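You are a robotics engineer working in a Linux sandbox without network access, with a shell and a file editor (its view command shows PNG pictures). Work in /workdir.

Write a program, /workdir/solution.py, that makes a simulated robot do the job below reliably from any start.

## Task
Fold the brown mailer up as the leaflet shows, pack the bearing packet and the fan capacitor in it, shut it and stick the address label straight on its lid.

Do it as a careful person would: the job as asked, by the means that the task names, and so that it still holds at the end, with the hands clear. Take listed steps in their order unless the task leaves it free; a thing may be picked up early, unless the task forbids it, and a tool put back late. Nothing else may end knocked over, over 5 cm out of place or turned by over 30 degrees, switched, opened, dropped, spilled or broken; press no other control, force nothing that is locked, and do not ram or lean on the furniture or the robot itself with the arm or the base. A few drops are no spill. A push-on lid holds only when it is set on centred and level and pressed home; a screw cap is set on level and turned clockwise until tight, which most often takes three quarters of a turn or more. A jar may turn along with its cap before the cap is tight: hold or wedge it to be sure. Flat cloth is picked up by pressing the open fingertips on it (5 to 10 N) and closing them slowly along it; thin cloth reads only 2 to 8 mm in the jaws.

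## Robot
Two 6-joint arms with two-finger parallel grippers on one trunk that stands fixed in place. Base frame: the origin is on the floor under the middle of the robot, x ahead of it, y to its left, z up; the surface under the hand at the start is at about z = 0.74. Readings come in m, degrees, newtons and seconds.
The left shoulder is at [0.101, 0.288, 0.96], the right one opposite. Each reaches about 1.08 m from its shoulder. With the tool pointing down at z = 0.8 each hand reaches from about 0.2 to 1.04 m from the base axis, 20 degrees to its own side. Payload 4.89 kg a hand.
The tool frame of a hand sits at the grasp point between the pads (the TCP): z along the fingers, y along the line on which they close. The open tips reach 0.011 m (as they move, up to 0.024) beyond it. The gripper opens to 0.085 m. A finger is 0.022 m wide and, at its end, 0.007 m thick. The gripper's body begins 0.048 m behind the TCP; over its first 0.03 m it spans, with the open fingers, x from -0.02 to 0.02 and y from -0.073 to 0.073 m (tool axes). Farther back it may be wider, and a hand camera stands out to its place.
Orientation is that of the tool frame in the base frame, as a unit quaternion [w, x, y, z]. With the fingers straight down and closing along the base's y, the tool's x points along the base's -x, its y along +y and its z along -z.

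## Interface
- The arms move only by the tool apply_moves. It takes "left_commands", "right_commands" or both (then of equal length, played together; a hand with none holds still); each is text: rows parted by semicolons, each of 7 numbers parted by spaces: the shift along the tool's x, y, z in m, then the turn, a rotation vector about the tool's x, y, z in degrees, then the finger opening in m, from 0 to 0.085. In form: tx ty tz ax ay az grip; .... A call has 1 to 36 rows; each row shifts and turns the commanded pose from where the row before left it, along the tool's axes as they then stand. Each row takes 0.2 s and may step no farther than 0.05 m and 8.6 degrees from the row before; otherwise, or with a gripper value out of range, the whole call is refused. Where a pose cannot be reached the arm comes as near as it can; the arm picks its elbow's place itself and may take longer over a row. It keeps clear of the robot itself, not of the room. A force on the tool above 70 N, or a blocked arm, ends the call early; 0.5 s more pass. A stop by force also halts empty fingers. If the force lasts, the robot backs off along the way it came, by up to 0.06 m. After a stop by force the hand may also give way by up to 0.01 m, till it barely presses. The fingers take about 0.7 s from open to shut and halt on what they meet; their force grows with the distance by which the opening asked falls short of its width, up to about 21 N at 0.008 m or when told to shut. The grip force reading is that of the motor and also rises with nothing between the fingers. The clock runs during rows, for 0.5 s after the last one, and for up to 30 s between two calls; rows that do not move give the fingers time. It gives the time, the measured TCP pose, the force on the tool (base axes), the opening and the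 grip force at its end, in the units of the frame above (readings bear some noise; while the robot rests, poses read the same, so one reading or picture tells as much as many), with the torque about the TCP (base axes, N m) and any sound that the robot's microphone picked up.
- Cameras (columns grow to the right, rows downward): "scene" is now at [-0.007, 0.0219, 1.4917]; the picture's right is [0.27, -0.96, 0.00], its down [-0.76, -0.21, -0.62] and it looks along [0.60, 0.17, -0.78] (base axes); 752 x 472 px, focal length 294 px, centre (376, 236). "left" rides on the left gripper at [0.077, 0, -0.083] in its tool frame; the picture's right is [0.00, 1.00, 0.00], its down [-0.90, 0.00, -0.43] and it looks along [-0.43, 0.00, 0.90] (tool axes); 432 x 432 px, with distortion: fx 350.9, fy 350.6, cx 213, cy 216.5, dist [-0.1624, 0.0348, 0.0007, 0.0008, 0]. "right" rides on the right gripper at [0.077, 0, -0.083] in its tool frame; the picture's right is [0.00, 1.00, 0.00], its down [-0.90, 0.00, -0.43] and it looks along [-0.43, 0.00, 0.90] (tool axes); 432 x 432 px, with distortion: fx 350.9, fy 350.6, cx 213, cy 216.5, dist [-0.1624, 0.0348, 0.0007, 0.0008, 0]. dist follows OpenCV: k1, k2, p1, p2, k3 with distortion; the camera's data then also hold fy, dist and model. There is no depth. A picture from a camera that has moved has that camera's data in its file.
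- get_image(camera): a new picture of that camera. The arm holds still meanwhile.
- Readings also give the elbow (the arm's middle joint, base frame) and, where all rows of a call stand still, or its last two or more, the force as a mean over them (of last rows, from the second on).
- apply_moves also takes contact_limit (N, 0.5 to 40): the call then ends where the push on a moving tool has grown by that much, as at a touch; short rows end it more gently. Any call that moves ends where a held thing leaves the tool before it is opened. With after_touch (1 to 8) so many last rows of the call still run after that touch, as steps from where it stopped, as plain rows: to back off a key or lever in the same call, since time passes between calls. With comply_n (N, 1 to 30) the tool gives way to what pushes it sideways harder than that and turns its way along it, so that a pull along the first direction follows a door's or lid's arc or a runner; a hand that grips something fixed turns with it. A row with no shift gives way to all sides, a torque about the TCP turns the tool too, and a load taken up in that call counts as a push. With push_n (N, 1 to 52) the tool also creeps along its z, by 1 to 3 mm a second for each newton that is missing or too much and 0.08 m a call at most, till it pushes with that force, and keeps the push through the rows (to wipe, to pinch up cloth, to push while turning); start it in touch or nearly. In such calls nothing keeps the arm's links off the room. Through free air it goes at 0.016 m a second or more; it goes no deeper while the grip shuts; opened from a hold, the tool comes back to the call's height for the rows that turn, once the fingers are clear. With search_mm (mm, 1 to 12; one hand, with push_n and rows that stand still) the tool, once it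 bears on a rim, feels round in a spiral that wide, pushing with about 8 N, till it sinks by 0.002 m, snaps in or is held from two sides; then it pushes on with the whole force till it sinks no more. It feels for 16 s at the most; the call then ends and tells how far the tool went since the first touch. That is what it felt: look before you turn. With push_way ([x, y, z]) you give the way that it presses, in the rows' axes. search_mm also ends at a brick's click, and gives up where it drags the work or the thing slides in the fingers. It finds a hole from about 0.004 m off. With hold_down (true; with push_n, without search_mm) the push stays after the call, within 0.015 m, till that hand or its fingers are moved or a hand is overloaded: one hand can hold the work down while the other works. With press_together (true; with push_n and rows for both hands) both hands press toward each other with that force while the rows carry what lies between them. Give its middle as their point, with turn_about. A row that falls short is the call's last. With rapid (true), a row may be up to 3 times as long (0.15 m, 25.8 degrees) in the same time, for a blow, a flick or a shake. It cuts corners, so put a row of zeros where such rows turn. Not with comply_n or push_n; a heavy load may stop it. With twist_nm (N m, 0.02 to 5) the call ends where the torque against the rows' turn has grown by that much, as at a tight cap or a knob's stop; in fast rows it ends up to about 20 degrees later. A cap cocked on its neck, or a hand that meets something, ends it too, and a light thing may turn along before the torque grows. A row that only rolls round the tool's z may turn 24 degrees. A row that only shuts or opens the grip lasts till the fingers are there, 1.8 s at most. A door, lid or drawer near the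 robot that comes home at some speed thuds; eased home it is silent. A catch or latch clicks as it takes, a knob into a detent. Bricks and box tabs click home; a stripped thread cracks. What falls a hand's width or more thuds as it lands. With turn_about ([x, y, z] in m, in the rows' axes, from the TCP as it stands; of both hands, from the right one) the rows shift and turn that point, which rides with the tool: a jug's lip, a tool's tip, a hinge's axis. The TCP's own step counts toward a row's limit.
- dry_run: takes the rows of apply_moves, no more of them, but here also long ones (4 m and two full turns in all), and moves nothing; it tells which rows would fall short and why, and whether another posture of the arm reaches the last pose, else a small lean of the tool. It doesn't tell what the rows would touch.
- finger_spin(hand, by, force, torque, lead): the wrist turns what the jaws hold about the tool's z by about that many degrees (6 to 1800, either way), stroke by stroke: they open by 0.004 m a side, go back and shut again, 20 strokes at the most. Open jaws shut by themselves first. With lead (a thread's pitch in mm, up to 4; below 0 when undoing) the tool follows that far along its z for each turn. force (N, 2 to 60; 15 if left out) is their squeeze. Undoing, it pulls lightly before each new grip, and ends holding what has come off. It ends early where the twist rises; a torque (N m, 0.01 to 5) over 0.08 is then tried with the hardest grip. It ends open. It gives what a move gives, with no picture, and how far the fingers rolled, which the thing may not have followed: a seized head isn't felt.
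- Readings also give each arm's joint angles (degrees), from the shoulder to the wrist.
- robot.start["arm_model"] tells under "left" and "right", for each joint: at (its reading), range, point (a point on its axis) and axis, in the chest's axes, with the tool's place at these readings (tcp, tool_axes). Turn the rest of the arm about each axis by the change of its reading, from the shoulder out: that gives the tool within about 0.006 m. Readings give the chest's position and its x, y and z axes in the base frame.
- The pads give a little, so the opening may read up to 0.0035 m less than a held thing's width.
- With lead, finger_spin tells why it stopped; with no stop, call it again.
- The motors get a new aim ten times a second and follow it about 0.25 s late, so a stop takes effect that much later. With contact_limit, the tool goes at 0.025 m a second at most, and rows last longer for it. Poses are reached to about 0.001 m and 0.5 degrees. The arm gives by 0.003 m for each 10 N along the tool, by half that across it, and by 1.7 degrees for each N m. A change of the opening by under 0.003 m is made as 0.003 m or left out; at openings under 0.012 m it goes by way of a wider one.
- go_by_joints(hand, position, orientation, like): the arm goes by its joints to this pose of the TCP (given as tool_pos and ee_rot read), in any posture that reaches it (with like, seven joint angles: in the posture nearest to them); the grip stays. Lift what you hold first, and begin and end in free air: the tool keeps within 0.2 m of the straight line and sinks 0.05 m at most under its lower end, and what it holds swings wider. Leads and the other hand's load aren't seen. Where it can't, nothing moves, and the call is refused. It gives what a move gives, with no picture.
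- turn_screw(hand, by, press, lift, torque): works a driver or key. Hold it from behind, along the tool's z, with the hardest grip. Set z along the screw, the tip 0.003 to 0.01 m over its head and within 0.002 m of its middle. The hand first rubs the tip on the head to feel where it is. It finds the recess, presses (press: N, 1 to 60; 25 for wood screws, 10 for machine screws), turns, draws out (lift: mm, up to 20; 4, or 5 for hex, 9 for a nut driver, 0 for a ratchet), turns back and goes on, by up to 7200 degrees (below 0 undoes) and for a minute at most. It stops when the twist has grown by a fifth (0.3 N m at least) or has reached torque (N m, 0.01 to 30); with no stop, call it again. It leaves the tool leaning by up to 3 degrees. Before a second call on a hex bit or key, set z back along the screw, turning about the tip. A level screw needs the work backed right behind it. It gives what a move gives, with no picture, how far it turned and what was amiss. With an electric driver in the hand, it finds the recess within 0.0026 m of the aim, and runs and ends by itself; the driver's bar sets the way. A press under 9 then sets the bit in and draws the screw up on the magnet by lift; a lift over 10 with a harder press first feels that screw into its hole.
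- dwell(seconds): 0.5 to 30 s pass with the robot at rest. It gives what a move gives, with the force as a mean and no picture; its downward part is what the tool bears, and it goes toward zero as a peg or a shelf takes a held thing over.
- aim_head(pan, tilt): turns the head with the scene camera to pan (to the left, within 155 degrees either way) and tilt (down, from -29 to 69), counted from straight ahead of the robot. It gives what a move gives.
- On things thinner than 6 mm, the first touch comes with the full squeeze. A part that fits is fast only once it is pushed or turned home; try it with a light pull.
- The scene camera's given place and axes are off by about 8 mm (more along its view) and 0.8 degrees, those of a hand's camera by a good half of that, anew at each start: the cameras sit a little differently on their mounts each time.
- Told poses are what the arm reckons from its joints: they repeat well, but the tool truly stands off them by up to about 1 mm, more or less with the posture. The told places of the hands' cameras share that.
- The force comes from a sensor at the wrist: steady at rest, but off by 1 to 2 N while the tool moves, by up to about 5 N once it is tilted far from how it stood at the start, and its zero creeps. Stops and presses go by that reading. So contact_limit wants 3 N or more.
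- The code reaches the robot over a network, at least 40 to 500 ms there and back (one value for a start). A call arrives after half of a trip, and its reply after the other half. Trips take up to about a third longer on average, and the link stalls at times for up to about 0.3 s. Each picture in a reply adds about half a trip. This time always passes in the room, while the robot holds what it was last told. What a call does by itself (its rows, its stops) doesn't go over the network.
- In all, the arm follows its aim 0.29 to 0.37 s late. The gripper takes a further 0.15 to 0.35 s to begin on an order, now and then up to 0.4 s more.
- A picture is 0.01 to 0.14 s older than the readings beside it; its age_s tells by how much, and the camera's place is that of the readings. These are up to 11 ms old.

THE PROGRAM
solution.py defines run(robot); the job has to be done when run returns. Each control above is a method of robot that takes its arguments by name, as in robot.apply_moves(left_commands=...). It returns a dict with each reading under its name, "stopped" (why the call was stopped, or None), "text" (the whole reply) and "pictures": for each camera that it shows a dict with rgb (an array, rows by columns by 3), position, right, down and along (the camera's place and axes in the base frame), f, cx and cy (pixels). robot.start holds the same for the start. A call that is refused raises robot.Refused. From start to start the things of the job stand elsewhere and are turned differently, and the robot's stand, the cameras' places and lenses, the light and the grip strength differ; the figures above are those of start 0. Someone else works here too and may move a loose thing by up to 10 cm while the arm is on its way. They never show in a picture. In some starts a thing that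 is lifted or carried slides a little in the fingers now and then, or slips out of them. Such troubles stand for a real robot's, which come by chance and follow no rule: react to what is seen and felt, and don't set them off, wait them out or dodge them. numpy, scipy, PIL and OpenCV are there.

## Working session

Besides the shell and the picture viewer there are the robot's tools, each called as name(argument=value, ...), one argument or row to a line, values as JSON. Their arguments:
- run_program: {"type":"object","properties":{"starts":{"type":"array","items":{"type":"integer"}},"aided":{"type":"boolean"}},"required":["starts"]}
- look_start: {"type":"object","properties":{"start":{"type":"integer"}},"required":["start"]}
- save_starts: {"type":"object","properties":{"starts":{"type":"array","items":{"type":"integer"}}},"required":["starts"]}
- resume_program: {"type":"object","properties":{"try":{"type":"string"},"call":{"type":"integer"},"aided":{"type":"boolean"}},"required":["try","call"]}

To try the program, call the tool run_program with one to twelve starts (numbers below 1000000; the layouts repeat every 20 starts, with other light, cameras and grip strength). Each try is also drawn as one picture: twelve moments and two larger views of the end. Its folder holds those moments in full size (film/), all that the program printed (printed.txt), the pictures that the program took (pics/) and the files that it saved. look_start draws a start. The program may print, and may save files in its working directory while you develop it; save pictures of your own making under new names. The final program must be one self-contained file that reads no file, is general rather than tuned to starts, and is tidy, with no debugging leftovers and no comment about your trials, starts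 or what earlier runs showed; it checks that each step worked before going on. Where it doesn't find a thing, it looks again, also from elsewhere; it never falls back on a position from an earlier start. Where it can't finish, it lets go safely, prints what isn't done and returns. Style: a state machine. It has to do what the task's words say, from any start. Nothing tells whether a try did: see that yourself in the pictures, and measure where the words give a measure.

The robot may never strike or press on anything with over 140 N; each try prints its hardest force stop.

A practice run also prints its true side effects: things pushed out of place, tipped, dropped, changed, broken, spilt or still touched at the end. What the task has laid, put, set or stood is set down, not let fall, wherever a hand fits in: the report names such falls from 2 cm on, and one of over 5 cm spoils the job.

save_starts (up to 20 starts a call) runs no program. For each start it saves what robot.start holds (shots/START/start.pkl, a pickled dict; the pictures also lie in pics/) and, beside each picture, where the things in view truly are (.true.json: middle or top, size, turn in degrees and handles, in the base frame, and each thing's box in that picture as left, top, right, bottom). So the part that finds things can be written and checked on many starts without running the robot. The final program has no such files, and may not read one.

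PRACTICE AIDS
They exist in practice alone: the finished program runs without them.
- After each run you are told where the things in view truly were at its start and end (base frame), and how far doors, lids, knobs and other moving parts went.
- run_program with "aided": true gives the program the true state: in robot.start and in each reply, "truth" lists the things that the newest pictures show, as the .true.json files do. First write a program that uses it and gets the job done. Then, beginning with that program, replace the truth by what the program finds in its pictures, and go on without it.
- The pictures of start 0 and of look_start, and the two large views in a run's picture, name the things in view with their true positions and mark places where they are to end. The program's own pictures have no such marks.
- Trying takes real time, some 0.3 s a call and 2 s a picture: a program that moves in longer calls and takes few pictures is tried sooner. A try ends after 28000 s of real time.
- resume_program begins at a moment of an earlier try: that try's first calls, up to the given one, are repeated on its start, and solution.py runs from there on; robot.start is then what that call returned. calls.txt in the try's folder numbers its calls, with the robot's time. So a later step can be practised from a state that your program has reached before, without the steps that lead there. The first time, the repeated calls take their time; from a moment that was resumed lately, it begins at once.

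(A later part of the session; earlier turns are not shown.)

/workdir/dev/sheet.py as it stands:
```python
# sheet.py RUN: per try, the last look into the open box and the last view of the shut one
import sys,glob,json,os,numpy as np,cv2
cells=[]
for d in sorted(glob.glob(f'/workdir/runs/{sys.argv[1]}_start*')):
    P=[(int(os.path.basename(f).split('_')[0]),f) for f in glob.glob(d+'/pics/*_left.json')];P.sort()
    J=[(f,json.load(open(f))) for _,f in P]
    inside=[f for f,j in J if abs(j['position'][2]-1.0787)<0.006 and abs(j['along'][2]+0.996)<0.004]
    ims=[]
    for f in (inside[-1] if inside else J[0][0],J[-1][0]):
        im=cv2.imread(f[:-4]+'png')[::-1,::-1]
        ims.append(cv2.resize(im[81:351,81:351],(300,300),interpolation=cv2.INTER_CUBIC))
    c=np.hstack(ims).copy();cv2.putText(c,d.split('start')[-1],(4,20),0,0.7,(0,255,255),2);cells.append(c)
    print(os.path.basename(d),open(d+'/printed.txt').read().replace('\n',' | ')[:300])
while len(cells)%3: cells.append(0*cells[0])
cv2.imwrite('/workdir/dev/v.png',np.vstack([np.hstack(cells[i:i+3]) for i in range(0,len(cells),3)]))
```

```bash
cd /workdir && sed -n 330,800p solution.py
```

```text
    scores = np.zeros((len(turns), len(shifts)))
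    moves = np.column_stack([shifts, np.zeros(len(shifts))])[:, None]
    for view, (index, turn) in itertools.product(views, enumerate(turns)):
        turned = {**state, "yaw": state["yaw"] + turn}
        outline = view.outline(shape, turned)
        if not len(outline.pixels):
            continue
        pick = slice(None, None, len(outline.pixels) // 100 + 1)
        points = shape.place(turned, outline.owners[pick], outline.points[pick])
        outward = outline.normals[pick] @ view.axes[:2]
        rays = points - view.origin
        if shape.thickness < blur and np.ptp(points[:, 2]) < blur:
            outward = outward - rays * outward[:, 2:] / rays[:, 2:]
        outward *= blur / np.linalg.norm(outward, axis=1, keepdims=True)
        _, inside, outside = view.colours[shape.colour]
        inner, outer = (view.project(points + sign * outward + moves) for sign in (-1, 1))
        scores[index] += np.mean(view.sample(inside, inner) * view.sample(outside, outer), axis=1)
    turn, shift = np.unravel_index(scores.argmax(), scores.shape)
    return {**state, "x": state["x"] + shifts[shift][0], "y": state["y"] + shifts[shift][1],
            "yaw": wrap(state["yaw"] + turns[turn])}


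def spot(shape, views, table, likeness=0.45):
    """The state of the patch on the table that is most like a small shape, or None if none is like enough."""
    cell = 4.0
    u, v = np.meshgrid(np.arange(-40, 620, cell), np.arange(-800, 800, cell), indexing="ij")
    points = table.point(np.stack([u, v, np.full_like(u, shape.thickness / 2)], axis=-1))
    corner = np.abs(shape.corners[0][0, :2])
    radii = cell * np.hypot(*np.mgrid[-25:26, -25:26])
    core = radii <= corner.min()
    ring = np.abs(radii - np.linalg.norm(corner) - 16) < 7
    scores = []
    for view in views:
        pixels, colours = view.project(points), view.colours
        top = np.uint8(view.sample(colours["ground"].inside, pixels) > 0.5)
        top = cv2.morphologyEx(top, cv2.MORPH_OPEN, np.ones((7, 7), np.uint8))
        if top.any():
            cv2.fillConvexPoly(top, cv2.convexHull(cv2.findNonZero(top)), 1)
        _, inside, outside = colours[shape.colour]
        around = outside | (colours["red"].inside | colours["black"].inside) & ~inside
        filled, ringed = (cv2.filter2D(view.sample(image, pixels), -1, kernel / kernel.sum())
                          for image, kernel in ((off_border(inside), core), (around, ring)))
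        scores.append(filled * ringed ** 4 * top * (u > 0))
    scores = np.array(scores)
    if scores.max() < likeness:
        return None
    best = np.unravel_index(scores.argmax(), scores.shape)
    state = table.state(u[best[1:]], v[best[1:]])
    return search(shape, [views[best[0]]], state, grid(12, 12, 3), np.arange(0, 180, 10), 5)


def off_border(mask):
    """A mask without the parts that reach its border, as a hand's own fingers do."""
    numbers = cv2.connectedComponents(np.uint8(mask))[1]
    return (mask > 0) & ~np.isin(numbers, [*numbers[[0, -1]].flat, *numbers[:, [0, -1]].flat])


def patch(shape, view, frame):
    """The largest patch of a shape's colour that lies wholly in or beside the box, or None if there is none.

    It is told as its state, and whether it is as large as the shape looks from above when it lies flat.
    """
    low, high, cell = vec(-82, -215), vec(68, 215), 1.5
    u, v = np.meshgrid(*(np.arange(*span, cell) for span in zip(low, high)))
    points = frame.point(np.stack([u, v, np.full_like(u, CARD + shape.thickness)], axis=-1))
    mask = np.uint8(view.sample(view.colours[shape.colour].inside, view.project(points)) > 0.5)
    for operation, width in ((cv2.MORPH_OPEN, 3), (cv2.MORPH_CLOSE, 7), (cv2.MORPH_OPEN, 7)):
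        mask = cv2.morphologyEx(mask, operation, np.ones((width, width), np.uint8))
    contours = cv2.findContours(np.uint8(off_border(mask)), cv2.RETR_EXTERNAL, cv2.CHAIN_APPROX_SIMPLE)[0]
    if not contours:
        return None
    middle, size, yaw = cv2.minAreaRect(max(contours, key=cv2.contourArea))
    seen, least = cell * np.sort(size), 0.75 * np.sort(np.ptp(shape.corners[0], axis=0))
    if np.any(seen < least[:2]):
        return None
    return frame.state(*low + cell * vec(*middle), yaw + 90 * (size[0] < size[1])), np.all(seen > least[1:])


def grid(half_x, half_y, step):
    return np.array(list(itertools.product(np.arange(-half_x, half_x + 1, step),
                                           np.arange(-half_y, half_y + 1, step))), float)


def fit(shape, views, state, spreads, reaches=(10, 6, 4, 3, 3), mounts=()):
    """Lays the shape's outline on the edges in the views, and returns the state that does so.

    `spreads` tells which values of the state are free and how far they may be off.
    `mounts` lists cameras' mounts, each with such spreads; they are corrected in place.
    """
    state = dict(state)
    slots = [(state, name, spread) for name, spread in spreads.items()]
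    slots += [(mount, index, spread) for mount, errors in mounts for index, spread in enumerate(errors)]
    for name in spreads:
        state.setdefault(name, 0.0)
    prior = np.array([holder[key] for holder, key, _ in slots], float)
    scale = np.array([spread for _, _, spread in slots], float)
    for reach in reaches:
        matches = []
        for view in views:
            outline = view.outline(shape, state)
            found = view.edges(shape.colour, outline.pixels, outline.normals, reach)
            keep = ~np.isnan(found)
            matches.append((view, Outline(*(column[keep] for column in outline)), found[keep]))

        def misses():
            return np.concatenate([
                np.sum((view.project(shape.place(state, outline.owners, outline.points)) - outline.pixels)
                       * outline.normals, axis=1) + view.mount[6] * (shape is MAILER) - found
                for view, outline, found in matches])

        miss = misses()
        slopes = np.zeros((len(miss), len(slots)))
        for column, (holder, key, _) in enumerate(slots):
            holder[key] += 0.01
            slopes[:, column] = (misses() - miss) / 0.01
            holder[key] -= 0.01
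        strayed = np.array([holder[key] for holder, key, _ in slots]) - prior
        change = np.zeros(len(slots))
        for width in (reach / 2, reach / 3, reach / 4, reach / 4):
            weighted = slopes.T / (1 + ((miss + slopes @ change) / width) ** 2) ** 2 / 4
            change = -np.linalg.solve(weighted @ slopes + np.diag(scale ** -2), weighted @ miss + strayed / scale ** 2)
        for (holder, key, _), amount in zip(slots, change):
            holder[key] += amount
    return state


def agreement(shape, views, state, tolerance=1.5):
    """The share of the shape's outline that lies on edges in the views."""
    hits = []
    for view in views:
        outline = view.outline(shape, state)
        hits.extend(np.abs(view.edges(shape.colour, outline.pixels, outline.normals, 3)) < tolerance)
    return sum(hits) / max(len(hits), 20)


def coverage(shape, views, state):
    """How many more pixels within the shape's outline have its colour than have not."""
    return sum(np.sum(2 * view.colours[shape.colour].inside[view.silhouette(shape, state) > 0] - 1) for view in views)


def colour_gain(views, blank):
    """The factors that give the flat blank its true colour in these views."""
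    pixels = np.vstack([view.rgb[(view.silhouette(MAILER, blank) > 0) & view.colours["card"].inside] for view in views])
    return CARD_COLOUR / np.median(pixels, axis=0) if len(pixels) > 200 else np.ones(3)


# ---------------------------------------------------------------- the arms

Pose = namedtuple("Pose", "point axes grip rows", defaults=(None, None, None, 1))
DOWN = np.diag([-1.0, 1.0, -1.0])
OPEN = 85.0
PAD_HALF_WIDTH, PAD = 11.0, 6.5
CAMERA, CAMERA_TILT = vec(77, 0, -83), 25.5
EASY_YAW = 35.0


def lean(along=0.0, across=0.0, yaw=0.0):
    """A hand that points down, turned by yaw, with its wrist tipped toward +u and +v."""
    return rotation((-across, along, 0)) @ rotation(UP * yaw) @ DOWN


def lean_out(side, along=0.0, outward=0.0, yaw=0.0):
    """The same for the left side, and its mirror image for the right."""
    return lean(along, side * outward, side * yaw)


def lean_of(side, axes):
    """The three angles of `lean`, with the yaw counted the way the wrist can turn."""
    up = -axes[:, 2]
    tilt = up[:2] * np.degrees(np.arccos(np.clip(up[2], -1, 1))) / (np.linalg.norm(up[:2]) + 1e-12)
    twist = rotation((tilt[1], -tilt[0], 0)) @ axes @ DOWN
    yaw = np.degrees(np.arctan2(twist[1, 0], twist[0, 0]))
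    return vec(*tilt, wrap(yaw + side * EASY_YAW) - side * EASY_YAW)


def finger_length(grip):
    """How far the fingertips stand beyond the tool's point."""
    return np.sqrt(57.5 ** 2 - (grip / 2 - 5.5) ** 2) - 33


def tip_radius(axes, normal):
    """How far the shut fingertips reach out along a normal."""
    return PAD_HALF_WIDTH * abs(normal @ axes[:, 0]) + PAD * abs(normal @ axes[:, 1])


def tip(frame, place, axes, grip=0.0, at=(0, 0, 0), rows=1):
    """The pose that brings the point between the fingertips, plus `at` in the tool's axes, to a place."""
    return Pose(frame.point(place - axes @ (UP * finger_length(grip) + at)), frame.axes @ axes, grip, rows)


def gaze(frame, target, distance, yaw, tilt, grip=OPEN):
    """The pose in which the hand's camera looks at a place, toward yaw and tilted off the vertical."""
    turn = rotation(UP * yaw)
    axes = turn @ lean(CAMERA_TILT - tilt)
    camera = target - distance * turn @ vec(sin(tilt), 0, -cos(tilt))
    return Pose(frame.point(camera - axes @ CAMERA), frame.axes @ axes, grip)


class Arms:
    """Turns poses into rows, and keeps the newest readings and the commanded poses."""

    ROWS_A_CALL = 36

    def __init__(self, robot):
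        self.robot = robot
        self.reading = robot.start
        self.aim = {side: self.pose(side) for side in SIDES}
        self.heard = ""
        self.kept_shut = set()

    def pose(self, side):
        w, x, y, z = self.reading[f"{HAND[side]}_ee_rot"]
        return Pose(self.point(side), Rotation.from_quat([x, y, z, w]).as_matrix(), min(self.width(side), OPEN))

    def point(self, side):
        return 1000 * np.array(self.reading[f"{HAND[side]}_tool_pos"])

    def force(self, side):
        return np.array(self.reading[f"{HAND[side]}_contact_force"])

    def width(self, side):
        return 1000 * self.reading[f"{HAND[side]}_grip_width"]

    def call(self, control, **arguments):
        try:
            reply = getattr(self.robot, control)(**arguments)
        except self.robot.Refused as refusal:
            raise Trouble(f"the robot refused a call: {refusal}") from refusal
        self.reading = {**self.reading, **reply}
        self.heard += reply.get("heard") or ""
        return reply

    def wait(self, seconds):
        self.call("dwell", seconds=seconds)

    def resume_from_reading(self, side):
        self.aim[side] = self.pose(side)._replace(grip=self.aim[side].grip)

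    def steps(self, side, way, step):
        """Cuts a way into poses that are one row apart. What a pose leaves out stays as it was."""
        poses, last = [], self.aim[side]
        for pose in way:
            pose = Pose(*(old if new is None else new for old, new in zip(last, pose)))
            if side in self.kept_shut:
                pose = pose._replace(grip=0.0)
            start, end = lean_of(side, last.axes), lean_of(side, pose.axes)
            turn = np.linalg.norm(end[:2] - start[:2]) + abs(end[2] - start[2])
            count = int(np.ceil(max(pose.rows, np.linalg.norm(pose.point - last.point) / step, turn / 8.4)))
            for share in np.arange(1, count + 1) / count:
                poses.append(Pose(last.point + share * (pose.point - last.point),
                                  lean(*(start + share * (end - start))), pose.grip))
            last = pose
        return poses

    def rows(self, side, poses):
        rows = []
        for last, pose in zip([self.aim[side]] + poses, poses):
            values = (*(pose.point - last.point) @ last.axes / 1000,
                      *rotation_vector(last.axes.T @ pose.axes), pose.grip / 1000)
            rows.append(" ".join(f"{value:.5f}" for value in values))
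        return ";".join(rows)

    def move(self, ways, step=45.0, slack=6.0, **options):
        """Plays each hand's way, going on from its commanded pose: for moves under load.

        The robot halts when something slides out of the fingers, as card does in the course
        of folding, and at a row that is out of reach. Unless the hand is then more than
        `slack` short of that row, the way is taken up again.
        """
        plans = {side: self.steps(side, way, step) for side, way in ways.items()}
        while any(plans.values()):
            leads = {side: self.steps(side, plan[:1], step + 1)[:-1] for side, plan in plans.items()}
            batch = {side: leads[side] + plans[side] or [self.aim[side]] for side in plans}
            count = min(max(map(len, batch.values())), self.ROWS_A_CALL)
            batch = {side: (poses + poses[-1:] * count)[:count] for side, poses in batch.items()}
            commands = {f"{HAND[side]}_commands": self.rows(side, poses) for side, poses in batch.items()}
            reply = self.call("apply_moves", **commands, **options)
            stopped, short = reply["stopped"] or "", "".join(re.findall(".*hand out of reach.*", reply["text"]))
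            row = re.search(r"row (\d+)", stopped + short)
            count = int(np.clip(int(row.group(1)), 1, count)) if row else count
            last = {side: poses[count - 1] for side, poses in batch.items()}
            for side in batch:
                self.aim[side] = last[side]
                fell_short = f"{HAND[side]} hand out" in short
                plans[side] = plans[side][max(count - len(leads[side]) - bool(stopped), int(fell_short)):]
                if stopped or fell_short:
                    self.resume_from_reading(side)
            if stopped and "left the tool" not in stopped:
                raise Trouble(stopped)
            if short:
                self.check_places(last, slack)

    def check_places(self, poses, slack):
        for side, pose in poses.items():
            if np.linalg.norm(self.point(side) - pose.point) > slack:
                raise Trouble(f"the {HAND[side]} hand did not reach its place")

    def can_follow(self, side, way):
        """Tells whether a way is in the arm's reach, without moving."""
        self.resume_from_reading(side)
        reply = self.call("dry_run", **{f"{HAND[side]}_commands": self.rows(side, way)})
        return "would fall short" not in reply["text"]

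    def touch(self, side, pose, force=4.0):
        """Creeps toward a pose. Tells whether something stopped the hand on the way."""
        self.resume_from_reading(side)
        step = max(1.0, np.linalg.norm(pose.point - self.point(side)) / self.ROWS_A_CALL)
        poses = self.steps(side, [pose], step)[:self.ROWS_A_CALL]
        reply = self.call("apply_moves", **{f"{HAND[side]}_commands": self.rows(side, poses)}, contact_limit=force)
        self.aim[side] = poses[-1]
        self.resume_from_reading(side)
        return bool(reply["stopped"])

    def travel(self, ways, step=45.0, slack=6.0):
        """Plays ways that begin and end free of load, and checks that the hands got there."""
        for side in ways:
            self.resume_from_reading(side)
        self.move(ways, step, slack)
        self.check_places({side: self.aim[side] for side in ways}, slack)

    def rise(self, sides, height):
        """Lifts hands straight up out of a touch."""
        for side in sides:
            self.resume_from_reading(side)
        self.move({side: [Pose(self.point(side) + UP * min(20, height), rows=2), Pose(self.point(side) + UP * height)]
                   for side in sides}, slack=30)

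    def bear_down(self, side, force, way=()):
        """Presses down from a touch and along a way, and keeps pressing while the other hand works."""
        down = [float(part) for part in -UP @ self.aim[side].axes]
        self.move({side: [Pose(rows=5), *way]}, step=4, push_n=force, push_way=down, hold_down=True)


# ---------------------------------------------------------------- planning on the table

OVERHANG_DEPTH, BOX_DEPTH = 23.0, 85.0
EASY_REACH = 760.0
BALANCE = 55.0
PLAY = 1.5
CORNER = vec(HALF_DEPTH + PAD_HALF_WIDTH + PLAY, EAR_END + PAD + PLAY, 0)

# Two fingertips in opposite inner corners of the blank cage it. `corners` holds the left
# and the right hand's corner, `easy` the blank's yaw at which the hands stand side by side.
Cage = namedtuple("Cage", "corners easy")
CAGES = [Cage({side: CORNER * (side * along, side * across, 0) for side in SIDES}, easy)
         for along, across, easy in ((-1, 1, -25), (1, 1, 25), (1, -1, 155), (-1, -1, 205))]
PUSH = Cage({side: CORNER * (1, side, 0) for side in SIDES}, 0)


class Site:
    """The table from above, in axes that lie on its front edge, with what stands on it."""

    CELL = 4.0
    LOW, HIGH = vec(-300, -900), vec(800, 900)

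    def __init__(self, frame, views, mailer, goods):
        self.frame, self.goods = frame, goods
        u, v = np.meshgrid(*(np.arange(low, high, self.CELL) for low, high in zip(self.LOW, self.HIGH)), indexing="ij")
        points = frame.point(np.stack([u, v, 0 * u], axis=-1))
        free = u < 20
        for view in views:
            covered = view.silhouette(MAILER, mailer)
            near = cv2.dilate(covered, np.ones((5, 5), np.uint8)) > 0
            table = view.colours["ground"].inside | (covered > 0) | near & view.colours["card"].inside
            free |= view.sample(table, view.project(points)) > 0.5
        for state in goods.values():
            free |= np.linalg.norm(points - Frame.of(state).origin, axis=-1) < 60
        self.standing = cv2.morphologyEx((~free).astype(np.uint8), cv2.MORPH_OPEN, np.ones((5, 5), np.uint8))

    def islands(self):
        """The front ends of the small things that stand by themselves."""
        count, numbers = cv2.connectedComponents(self.standing)
        islands = [self.LOW + self.CELL * np.argwhere(numbers == number) for number in range(1, count)]
        return [self.frame.state(*island[island[:, 0] < island[:, 0].min() + 60].mean(axis=0))
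                for island in islands if 50 ** 2 < len(island) * self.CELL ** 2 < 260 ** 2]

    def cells(self, places):
        return ((places[..., :2] - self.LOW) / self.CELL)[..., ::-1]

    def room(self, standing=True, goods=()):
        """A function that tells how far places are from the standing things and the named goods."""
        taken = self.standing * np.uint8(standing)
        for name in goods:
            corners = Frame.of(self.goods[name]).point([(u, v, 0) for u, v in GOODS[name].footprint])
            cv2.fillConvexPoly(taken, np.round(16 * self.cells(self.frame.local(corners))).astype(np.int32), 1, shift=4)
        distance = self.CELL * np.minimum(cv2.distanceTransform(1 - taken, cv2.DIST_L2, 5), 100)
        return lambda places: View.sample(distance, self.cells(places))


def folding_room(site, goods, across):
    """How much room is to spare for the hands if the blank is folded at these places along the edge."""
    def least(room, *zones):
        zone = np.vstack([grid(length / 2, width, 10) + (length / 2, 0) for length, width in zones])
        return room(zone + np.column_stack([0 * across, across])[:, None]).min(axis=1)

    return np.minimum(least(site.room(), (220, 340), (340, 150)),
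                      least(site.room(False, goods), (300, 240), (340, 150)))


def plan_slide(site, mailer, goods, shoulders):
    """The strokes that bring the blank before the edge, lid away from it, past the named goods.

    Each stroke is a cage and a list of the blank's states. None if there is no way.
    """
    step, turn, regrip = 12.0, 6.0, 400.0
    start = site.frame.place_of(Frame.of(mailer).state(BALANCE))
    u = start[0] + step * np.arange(min(0, np.ceil((45 - start[0]) / step)), max(1, (330 - start[0]) / step))
    v = start[1] + step * np.arange(-35, 36)
    yaws = start[2] + np.arange(0, 360, turn)
    middles = np.stack(np.meshgrid(u, v, indexing="ij"), axis=-1).reshape(-1, 1, 2)
    first = np.linalg.norm(middles[:, 0] - start[:2], axis=1).argmin()

    def placed(points, yaw):
        return middles + ((points - BALANCE * ALONG) @ rotation(UP * yaw).T)[:, :2]

    anything, standing = site.room(True, goods), site.room()
    gaps = np.array([anything(placed(MAILER.points[::3], yaw)).min(axis=1) for yaw in yaws])
    blank_cost = np.where(gaps >= min(10, gaps[0, first] - 1), 1 + (np.maximum(35 - gaps, 0) / 10) ** 2, np.inf)
    costs = np.full((len(CAGES), *gaps.shape), np.inf)
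    for (index, cage), (layer, yaw) in itertools.product(enumerate(CAGES), enumerate(yaws)):
        if abs(wrap(yaw - cage.easy)) <= 74:
            fingers = placed(np.array([cage.corners[side] for side in SIDES]), yaw)
            stretch = np.linalg.norm(fingers - [site.frame.local(shoulders[side])[:2] for side in SIDES], axis=-1)
            fits = (anything(fingers) > 20) & (standing(fingers) > 65) & (stretch < 880)
            crowding = (np.maximum(110 - standing(fingers).min(axis=1), 0) / 20) ** 2
            overhang = 20 * np.maximum(6 - fingers[..., 0].min(axis=1), 0)
            costs[index, layer] = np.where(fits.all(axis=1), blank_cost[layer] + crowding + overhang, np.inf)
    costs = costs.reshape(len(CAGES), len(yaws), len(u), len(v))
    costs[:, :, [0, -1]] = np.where(np.isclose(u[[0, -1], None], start[0]), costs[:, :, [0, -1]], np.inf)

    nodes = np.arange(costs.size).reshape(costs.shape)
    usable = np.flatnonzero(np.isfinite(costs))
    where = np.array(np.unravel_index(usable, costs.shape))
    moves = [((0, *move), np.linalg.norm(move * vec(20, step, step)), 0)
             for move in itertools.product((-1, 0, 1), repeat=3) if any(move)]
    moves += [((change, 0, 0, 0), 0, regrip) for change in range(1, len(CAGES))]
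    links = []
    for move, length, extra in moves:
        targets = np.ravel_multi_index(where + np.array(move)[:, None], costs.shape, ("wrap", "wrap", "clip", "clip"))
        keep = np.isfinite(costs.flat[targets])
        links.append((usable[keep], targets[keep], length * costs.flat[targets[keep]] + extra))
    sources, targets, weights = (np.concatenate(column) for column in zip(*links))
    graph = coo_matrix((weights, (sources, targets)), shape=(costs.size, costs.size)).tocsr()
    totals, before, _ = dijkstra(graph, indices=nodes.reshape(len(CAGES), len(yaws), -1)[:, 0, first],
                                 return_predecessors=True, min_only=True)

    base_y = site.frame.point(np.column_stack([0 * v, v, 0 * v]))[:, 1]
    spare = folding_room(site, goods, v)
    place_cost = np.where((spare > 8) & (np.abs(base_y - 40) < 185),
                          ((base_y - 20) / 4) ** 2 + 20 * np.maximum(30 - spare, 0), np.inf)
    staged = (np.abs(wrap(yaws)) <= turn / 2)[:, None, None] & (np.abs(u - 160) <= 20)[:, None]
    totals = np.where(staged, totals.reshape(costs.shape) + place_cost, np.inf)
    if not np.isfinite(totals.min()):
        return None
    path = [totals.argmin()]
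    while before[path[-1]] >= 0:
        path.append(before[path[-1]])
    strokes = []
    for index, group in itertools.groupby(zip(*np.unravel_index(path[::-1], costs.shape)), key=lambda node: node[0]):
        states = [Frame.of(site.frame.state(u[row], v[column], yaws[layer])).state(-BALANCE)
                  for _, layer, row, column in group]
        strokes.append((CAGES[index], states))
    return strokes


def plan_parking(site, name, strokes, shoulder):
    """The nearest place for a good that is clear of the blank's way and of the folding."""
    places = grid(180, 800, 15) + (240, 0)
    way = np.vstack([MAILER.place(state, MAILER.owners, MAILER.points)[::6]
                     for _, states in strokes for state in states])
    last = site.frame.place_of(strokes[-1][1][-1])
```

```bash
cd /workdir && python3 dev/sheet.py 120 && ls runs/120_start180 runs/120_start180/film && python3 -c "
from PIL import Image; print(Image.open('dev/v.png').size)"; for d in runs/120_*; do echo "== $d"; cat $d/printed.txt; done
```

```text
120_start180 pack: the fan capacitor is not in the fingers | 
120_start181 
120_start184 
120_start188 bring_to_edge: the bearing packet is not in the fingers | 
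120_start189 pack: the bearing packet is not in the fingers | 
120_start190 pack: the fan capacitor is not in the fingers | pack: the fan capacitor is not in the fingers | 
120_start192 
120_start193 
120_start195 
120_start196 
120_start197 
120_start198 
runs/120_start180:
calls.txt
film
film.png
pics
printed.txt
solution.py

runs/120_start180/film:
00_0s.png
01_39s.png
02_81s.png
03_143s.png
04_209s.png
05_306s.png
06_442s.png
07_497s.png
08_573s.png
09_654s.png
10_774s.png
11_865s.png
(1800, 1200)
== runs/120_start180
pack: the fan capacitor is not in the fingers
== runs/120_start181
== runs/120_start184
== runs/120_start188
bring_to_edge: the bearing packet is not in the fingers
== runs/120_start189
pack: the bearing packet is not in the fingers
== runs/120_start190
pack: the fan capacitor is not in the fingers
pack: the fan capacitor is not in the fingers
== runs/120_start192
== runs/120_start193
== runs/120_start195
== runs/120_start196
== runs/120_start197
== runs/120_start198
```

View /workdir/dev/v.png

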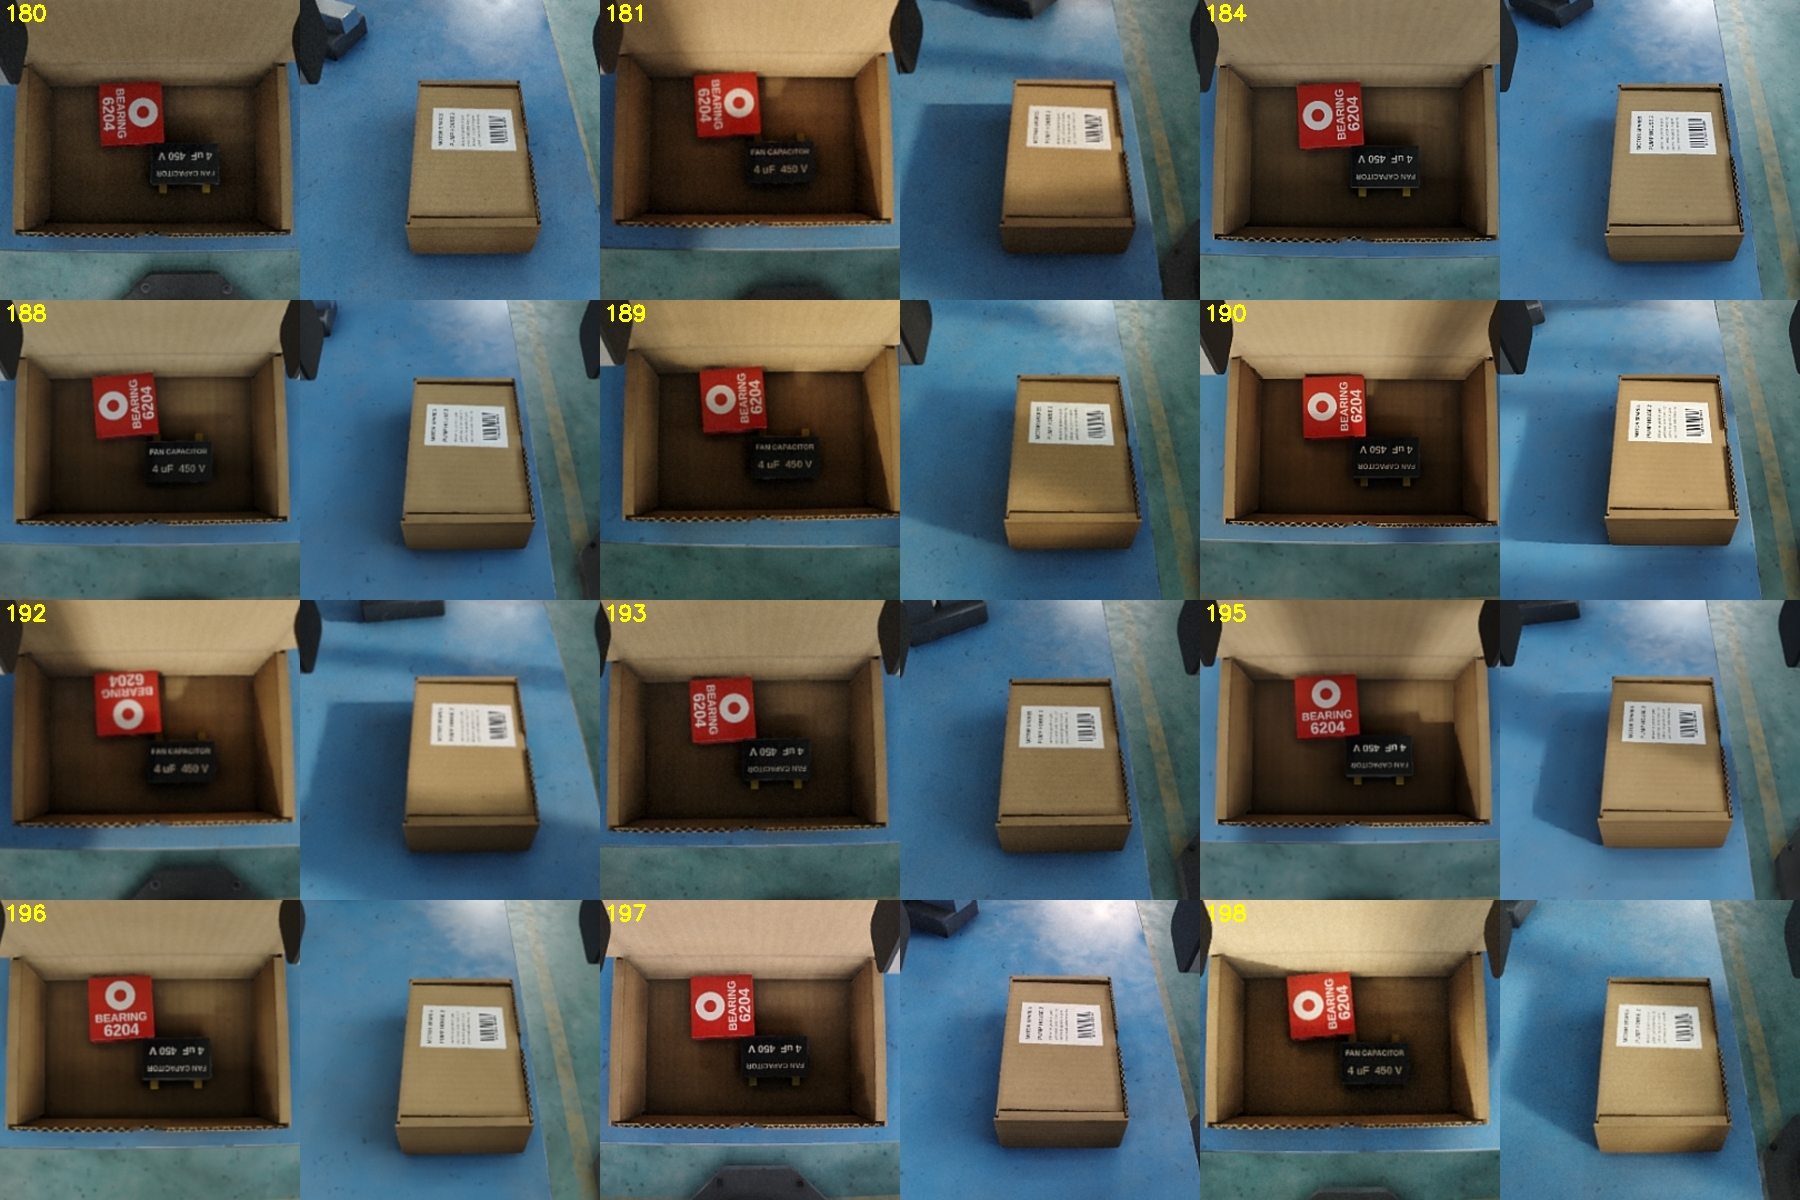

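```bash
cd /workdir && grep -n "is not in the fingers" -B42 -A14 solution.py | sed -n 1,130p; head -c 600 runs/120_start190/calls.txt; for s in 181 192; do echo "== $s"; grep -n -i "force" runs/120_start$s/calls.txt | cut -c1-260 | head; done
```

```text
1378-
1379-    def lock_side_wall(self, side):
1380-        """Pinches the inner wall to the outer one and strokes it down, so that its tabs enter their slots."""
1381-        arms, frame = self.arms, self.frame
1382-
1383-        def astride(grip, z, tilt=0, rows=4):
1384-            """The outer finger's pad on the outer wall."""
1385-            return tip(frame, vec(0, side * 100.2, z), lean_out(side, 0, tilt), grip, (0, side * grip / 2, 0), rows)
1386-
1387-        arms.move({side: [astride(60, 50, 14, 2), astride(55, 48, 12)]})
1388-        free = arms.force(side)[2]
1389-        for way in (((50, 43, 8), (44, 38, 4)), ((36, 33), (28, 30)), ((24, 29), (24, 22), (27, 16))):
1390-            arms.move({side: [astride(*pose) for pose in way]})
1391-            if abs(arms.force(side)[2] - free) > 30:
1392-                self.mailer.update({("outer", side): 52, ("top", side): 50, ("inner", side): 60})
1393-                raise Trouble("the side wall jams")
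1394-        for squeeze in (7, 4, 0):
1395-            if not self.has_clicked(side):
1396-                arms.move({side: [astride(*pose) for pose in ((20, 16), (14, 17), (10, 18), (squeeze, 19, 0, 6))]})
1397-                arms.move({side: [astride(squeeze, 8, rows=8), astride(12, 10), astride(22, 12)]})
1398-        arms.move({side: [Pose(grip=30.0, rows=4)]})
1399-        arms.rise([side], 80)
1400-        if not self.has_clicked(side):
1401-            arms.travel({side: [tip(frame, vec(0, side * 92, BOX_TOP + 12), lean(), rows=6)]})
1402-            arms.touch(side, tip(frame, vec(0, side * 92, BOX_TOP - 10), lean()), 14)
1403-            self.has_clicked(side)
1404-
1405-    def square_up(self):
1406-        """Takes the half folded mailer by its front wall and sets it straight at the table's edge again."""
1407-        arms, side, wall = self.arms, -self.nearest_hand(self.mailer), self.angle("front")
1408-        if wall < 60:
1409-            raise Trouble("the half folded mailer has left its place at the edge")
1410-
1411-        def on_wall(state, out, grip, rows=1):
1412-            place = vec(-HALF_DEPTH - out * cos(wall), 0, CARD / 2 + out * sin(wall))
1413-            return tip(Frame.of(state), place, lean_out(side, wall - 90, 0, -90), grip, rows=rows)
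1414-
1415-        self.stand_aside([-side])
1416-        self.go_over({side: on_wall(self.mailer, 90, 30)}, slack=6)
1417-        self.descend({side: on_wall(self.mailer, 38, 30)})
1418-        arms.move({side: [on_wall(self.mailer, 38, 0, 6)]})
1419-        if not 1.5 < arms.width(side) < 5:
1420:            raise Trouble("the front wall is not in the fingers")
1421-        start = self.table.place_of(self.mailer)
1422-        way = [self.table.state(*place) for place in np.linspace(start, (self.flap_limit - 7, start[1], 0), 12)]
1423-        arms.move({side: [on_wall(state, 38, 0) for state in way] + [Pose(rows=3), Pose(grip=30.0, rows=4)]}, step=4)
1424-        self.mailer.update(way[-1])
1425-        arms.rise([side], 60)
1426-        return "inspect"
1427-
1428-    def has_clicked(self, side):
1429-        """Tells whether both tabs of a side wall have been heard to click home."""
1430-        if side not in self.locked and self.arms.heard.count("click") >= 2:
1431-            self.locked.add(side)
1432-            self.arms.heard = ""
1433-        return side in self.locked
1434-
--
1582-        for other in self.goods.keys() - {name}:
1583-            beyond = np.abs(Frame.of(self.goods[other]).local(fingers)) - GOODS[other].shape.corners[0].max(axis=0)
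1584-            spare = min(spare, 2 * np.linalg.norm(np.maximum(beyond[:, :2], 0), axis=1).min() - 6)
1585-        return spare
1586-
1587-    @staticmethod
1588-    def gripping(name, frame, place, spare=None, rows=1):
1589-        """The pose of a hand round a good that stands at a place, opened by `spare` more than its length."""
1590-        good = GOODS[name]
1591-        pose = tip(frame, place + GRIP_HEIGHT * UP, lean(good.lean), good.length, rows=rows)
1592-        return pose._replace(grip=None if spare is None else good.length + spare)
1593-
1594-    def pick(self, side, name):
1595-        """Grips a good across its length and lifts it a little."""
1596-        arms, shape, in_box = self.arms, GOODS[name].shape, self.is_in_box(self.goods[name])
1597-
1598-        def over(z, spare=None, rows=1):
1599-            frame = self.grip_frame(side, name)
1600-            spare = spare or max(self.spare_opening(name, frame), 10)
1601-            return self.gripping(name, frame, (z + CARD * in_box) * UP, spare, rows)
1602-
1603-        self.go_over({side: over(55)}, slack=6)
1604-        if not in_box:
1605-            views = self.look(HAND[side])
1606-            state = fit(shape, views, self.goods[name], PLACE_SPREAD, (20, 12, 8, 5))
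1607-            if agreement(shape, views, state, 3) < 0.3:
1608-                raise Trouble(f"the {name} is not where it was")
1609-            self.goods[name] = state
1610-        arms.travel({side: [over(26, rows=2)]})
1611-        self.descend({side: over(0)})
1612-        arms.move({side: [over(0, 8, 2), over(0, -9, 5)]})
1613-        self.carry(side, name, [over(25, -9, 4)])
1614-
1615-    def holds(self, side, name):
1616-        return abs(self.arms.width(side) - GOODS[name].length) < 5
1617-
1618-    def carry(self, side, name, way):
1619-        """Takes a good along a way, and checks at each bend that it is still in the fingers."""
1620-        for pose in way:
1621-            if self.holds(side, name):
1622-                self.arms.travel({side: [pose]}, step=25)
1623-        if not self.holds(side, name):
1624:            raise Trouble(f"the {name} is not in the fingers")
1625-
1626-    def carry_over(self, side, name, frame, place):
1627-        """Carries a good to above a place, over the box's walls and round its upright lid."""
1628-        goal = self.gripping(name, frame, vec(*place[:2], CARRY_HEIGHT), rows=2)
1629-        start, end = (self.frame.local(point) for point in (self.arms.point(side), goal.point))
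1630-        bends = [start[:2]]
1631-        if self.locked:
1632-            outer, order = (start, 1) if abs(start[1]) + start[0] > abs(end[1]) + end[0] else (end, -1)
1633-            flank = np.copysign(max(abs(outer[1]), 270), outer[1])
1634-            round_lid = [(outer[0], flank), (-30, flank)] if outer[0] > -30 else []
1635-            bends += (round_lid + [(-30, 0)])[::order]
1636-        way = [Pose(self.frame.point((*bend, end[2])), goal.axes if index else None)
1637-               for index, bend in enumerate(bends)]
1638-        self.carry(side, name, way + [goal])
--
1774-    def peel_label(self):
1775-        """Peels the label off its feeder by its free end, from straight ahead if the arm has room for that."""
1776-        self.find_label()
1777-        arms, frame, side = self.arms, Frame.of(self.label), self.nearest_hand(self.label)
1778-
1779-        def at(u, z, grip, rows=1):
1780-            place = vec(u + 0.2 * (dip - 30) - 0.03 * turn, 0, z)
1781-            return tip(frame, place, self.pinching(side, side * turn, dip), grip, rows=rows)
1782-
1783-        self.stand_aside([side])
1784-        for turn, dip in PINCHES:
1785-            if arms.can_follow(side, [at(-95, 200, 34), at(-95, 130, 34), at(-66, 73, 34), at(-29, 75, 34)]):
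1786-                break
1787-        else:
1 3.4 s apply_moves
2 3.5 s get_image
3 7.4 s apply_moves
4 7.5 s get_image
5 7.7 s get_image
6 11.2 s apply_moves
7 11.3 s get_image
8 11.5 s get_image
9 15.2 s apply_moves
10 15.3 s get_image
11 15.5 s get_image
12 19.8 s apply_moves
13 19.9 s get_image
14 20.1 s get_image
15 20.3 s get_image
16 24.2 s apply_moves
17 24.3 s get_image
18 28.6 s apply_moves
19 28.7 s get_image
20 28.9 s get_image
21 29.1 s get_image
22 33.8 s apply_moves
23 33.9 s get_image
24 34.1 s get_image
25 34.3 s get_image
26 35.9 s apply_moves
27 39.0 s apply_moves
28 41.7 s apply_moves
29 42.9 s apply_moves
30 44.1 s == 181
== 192
```

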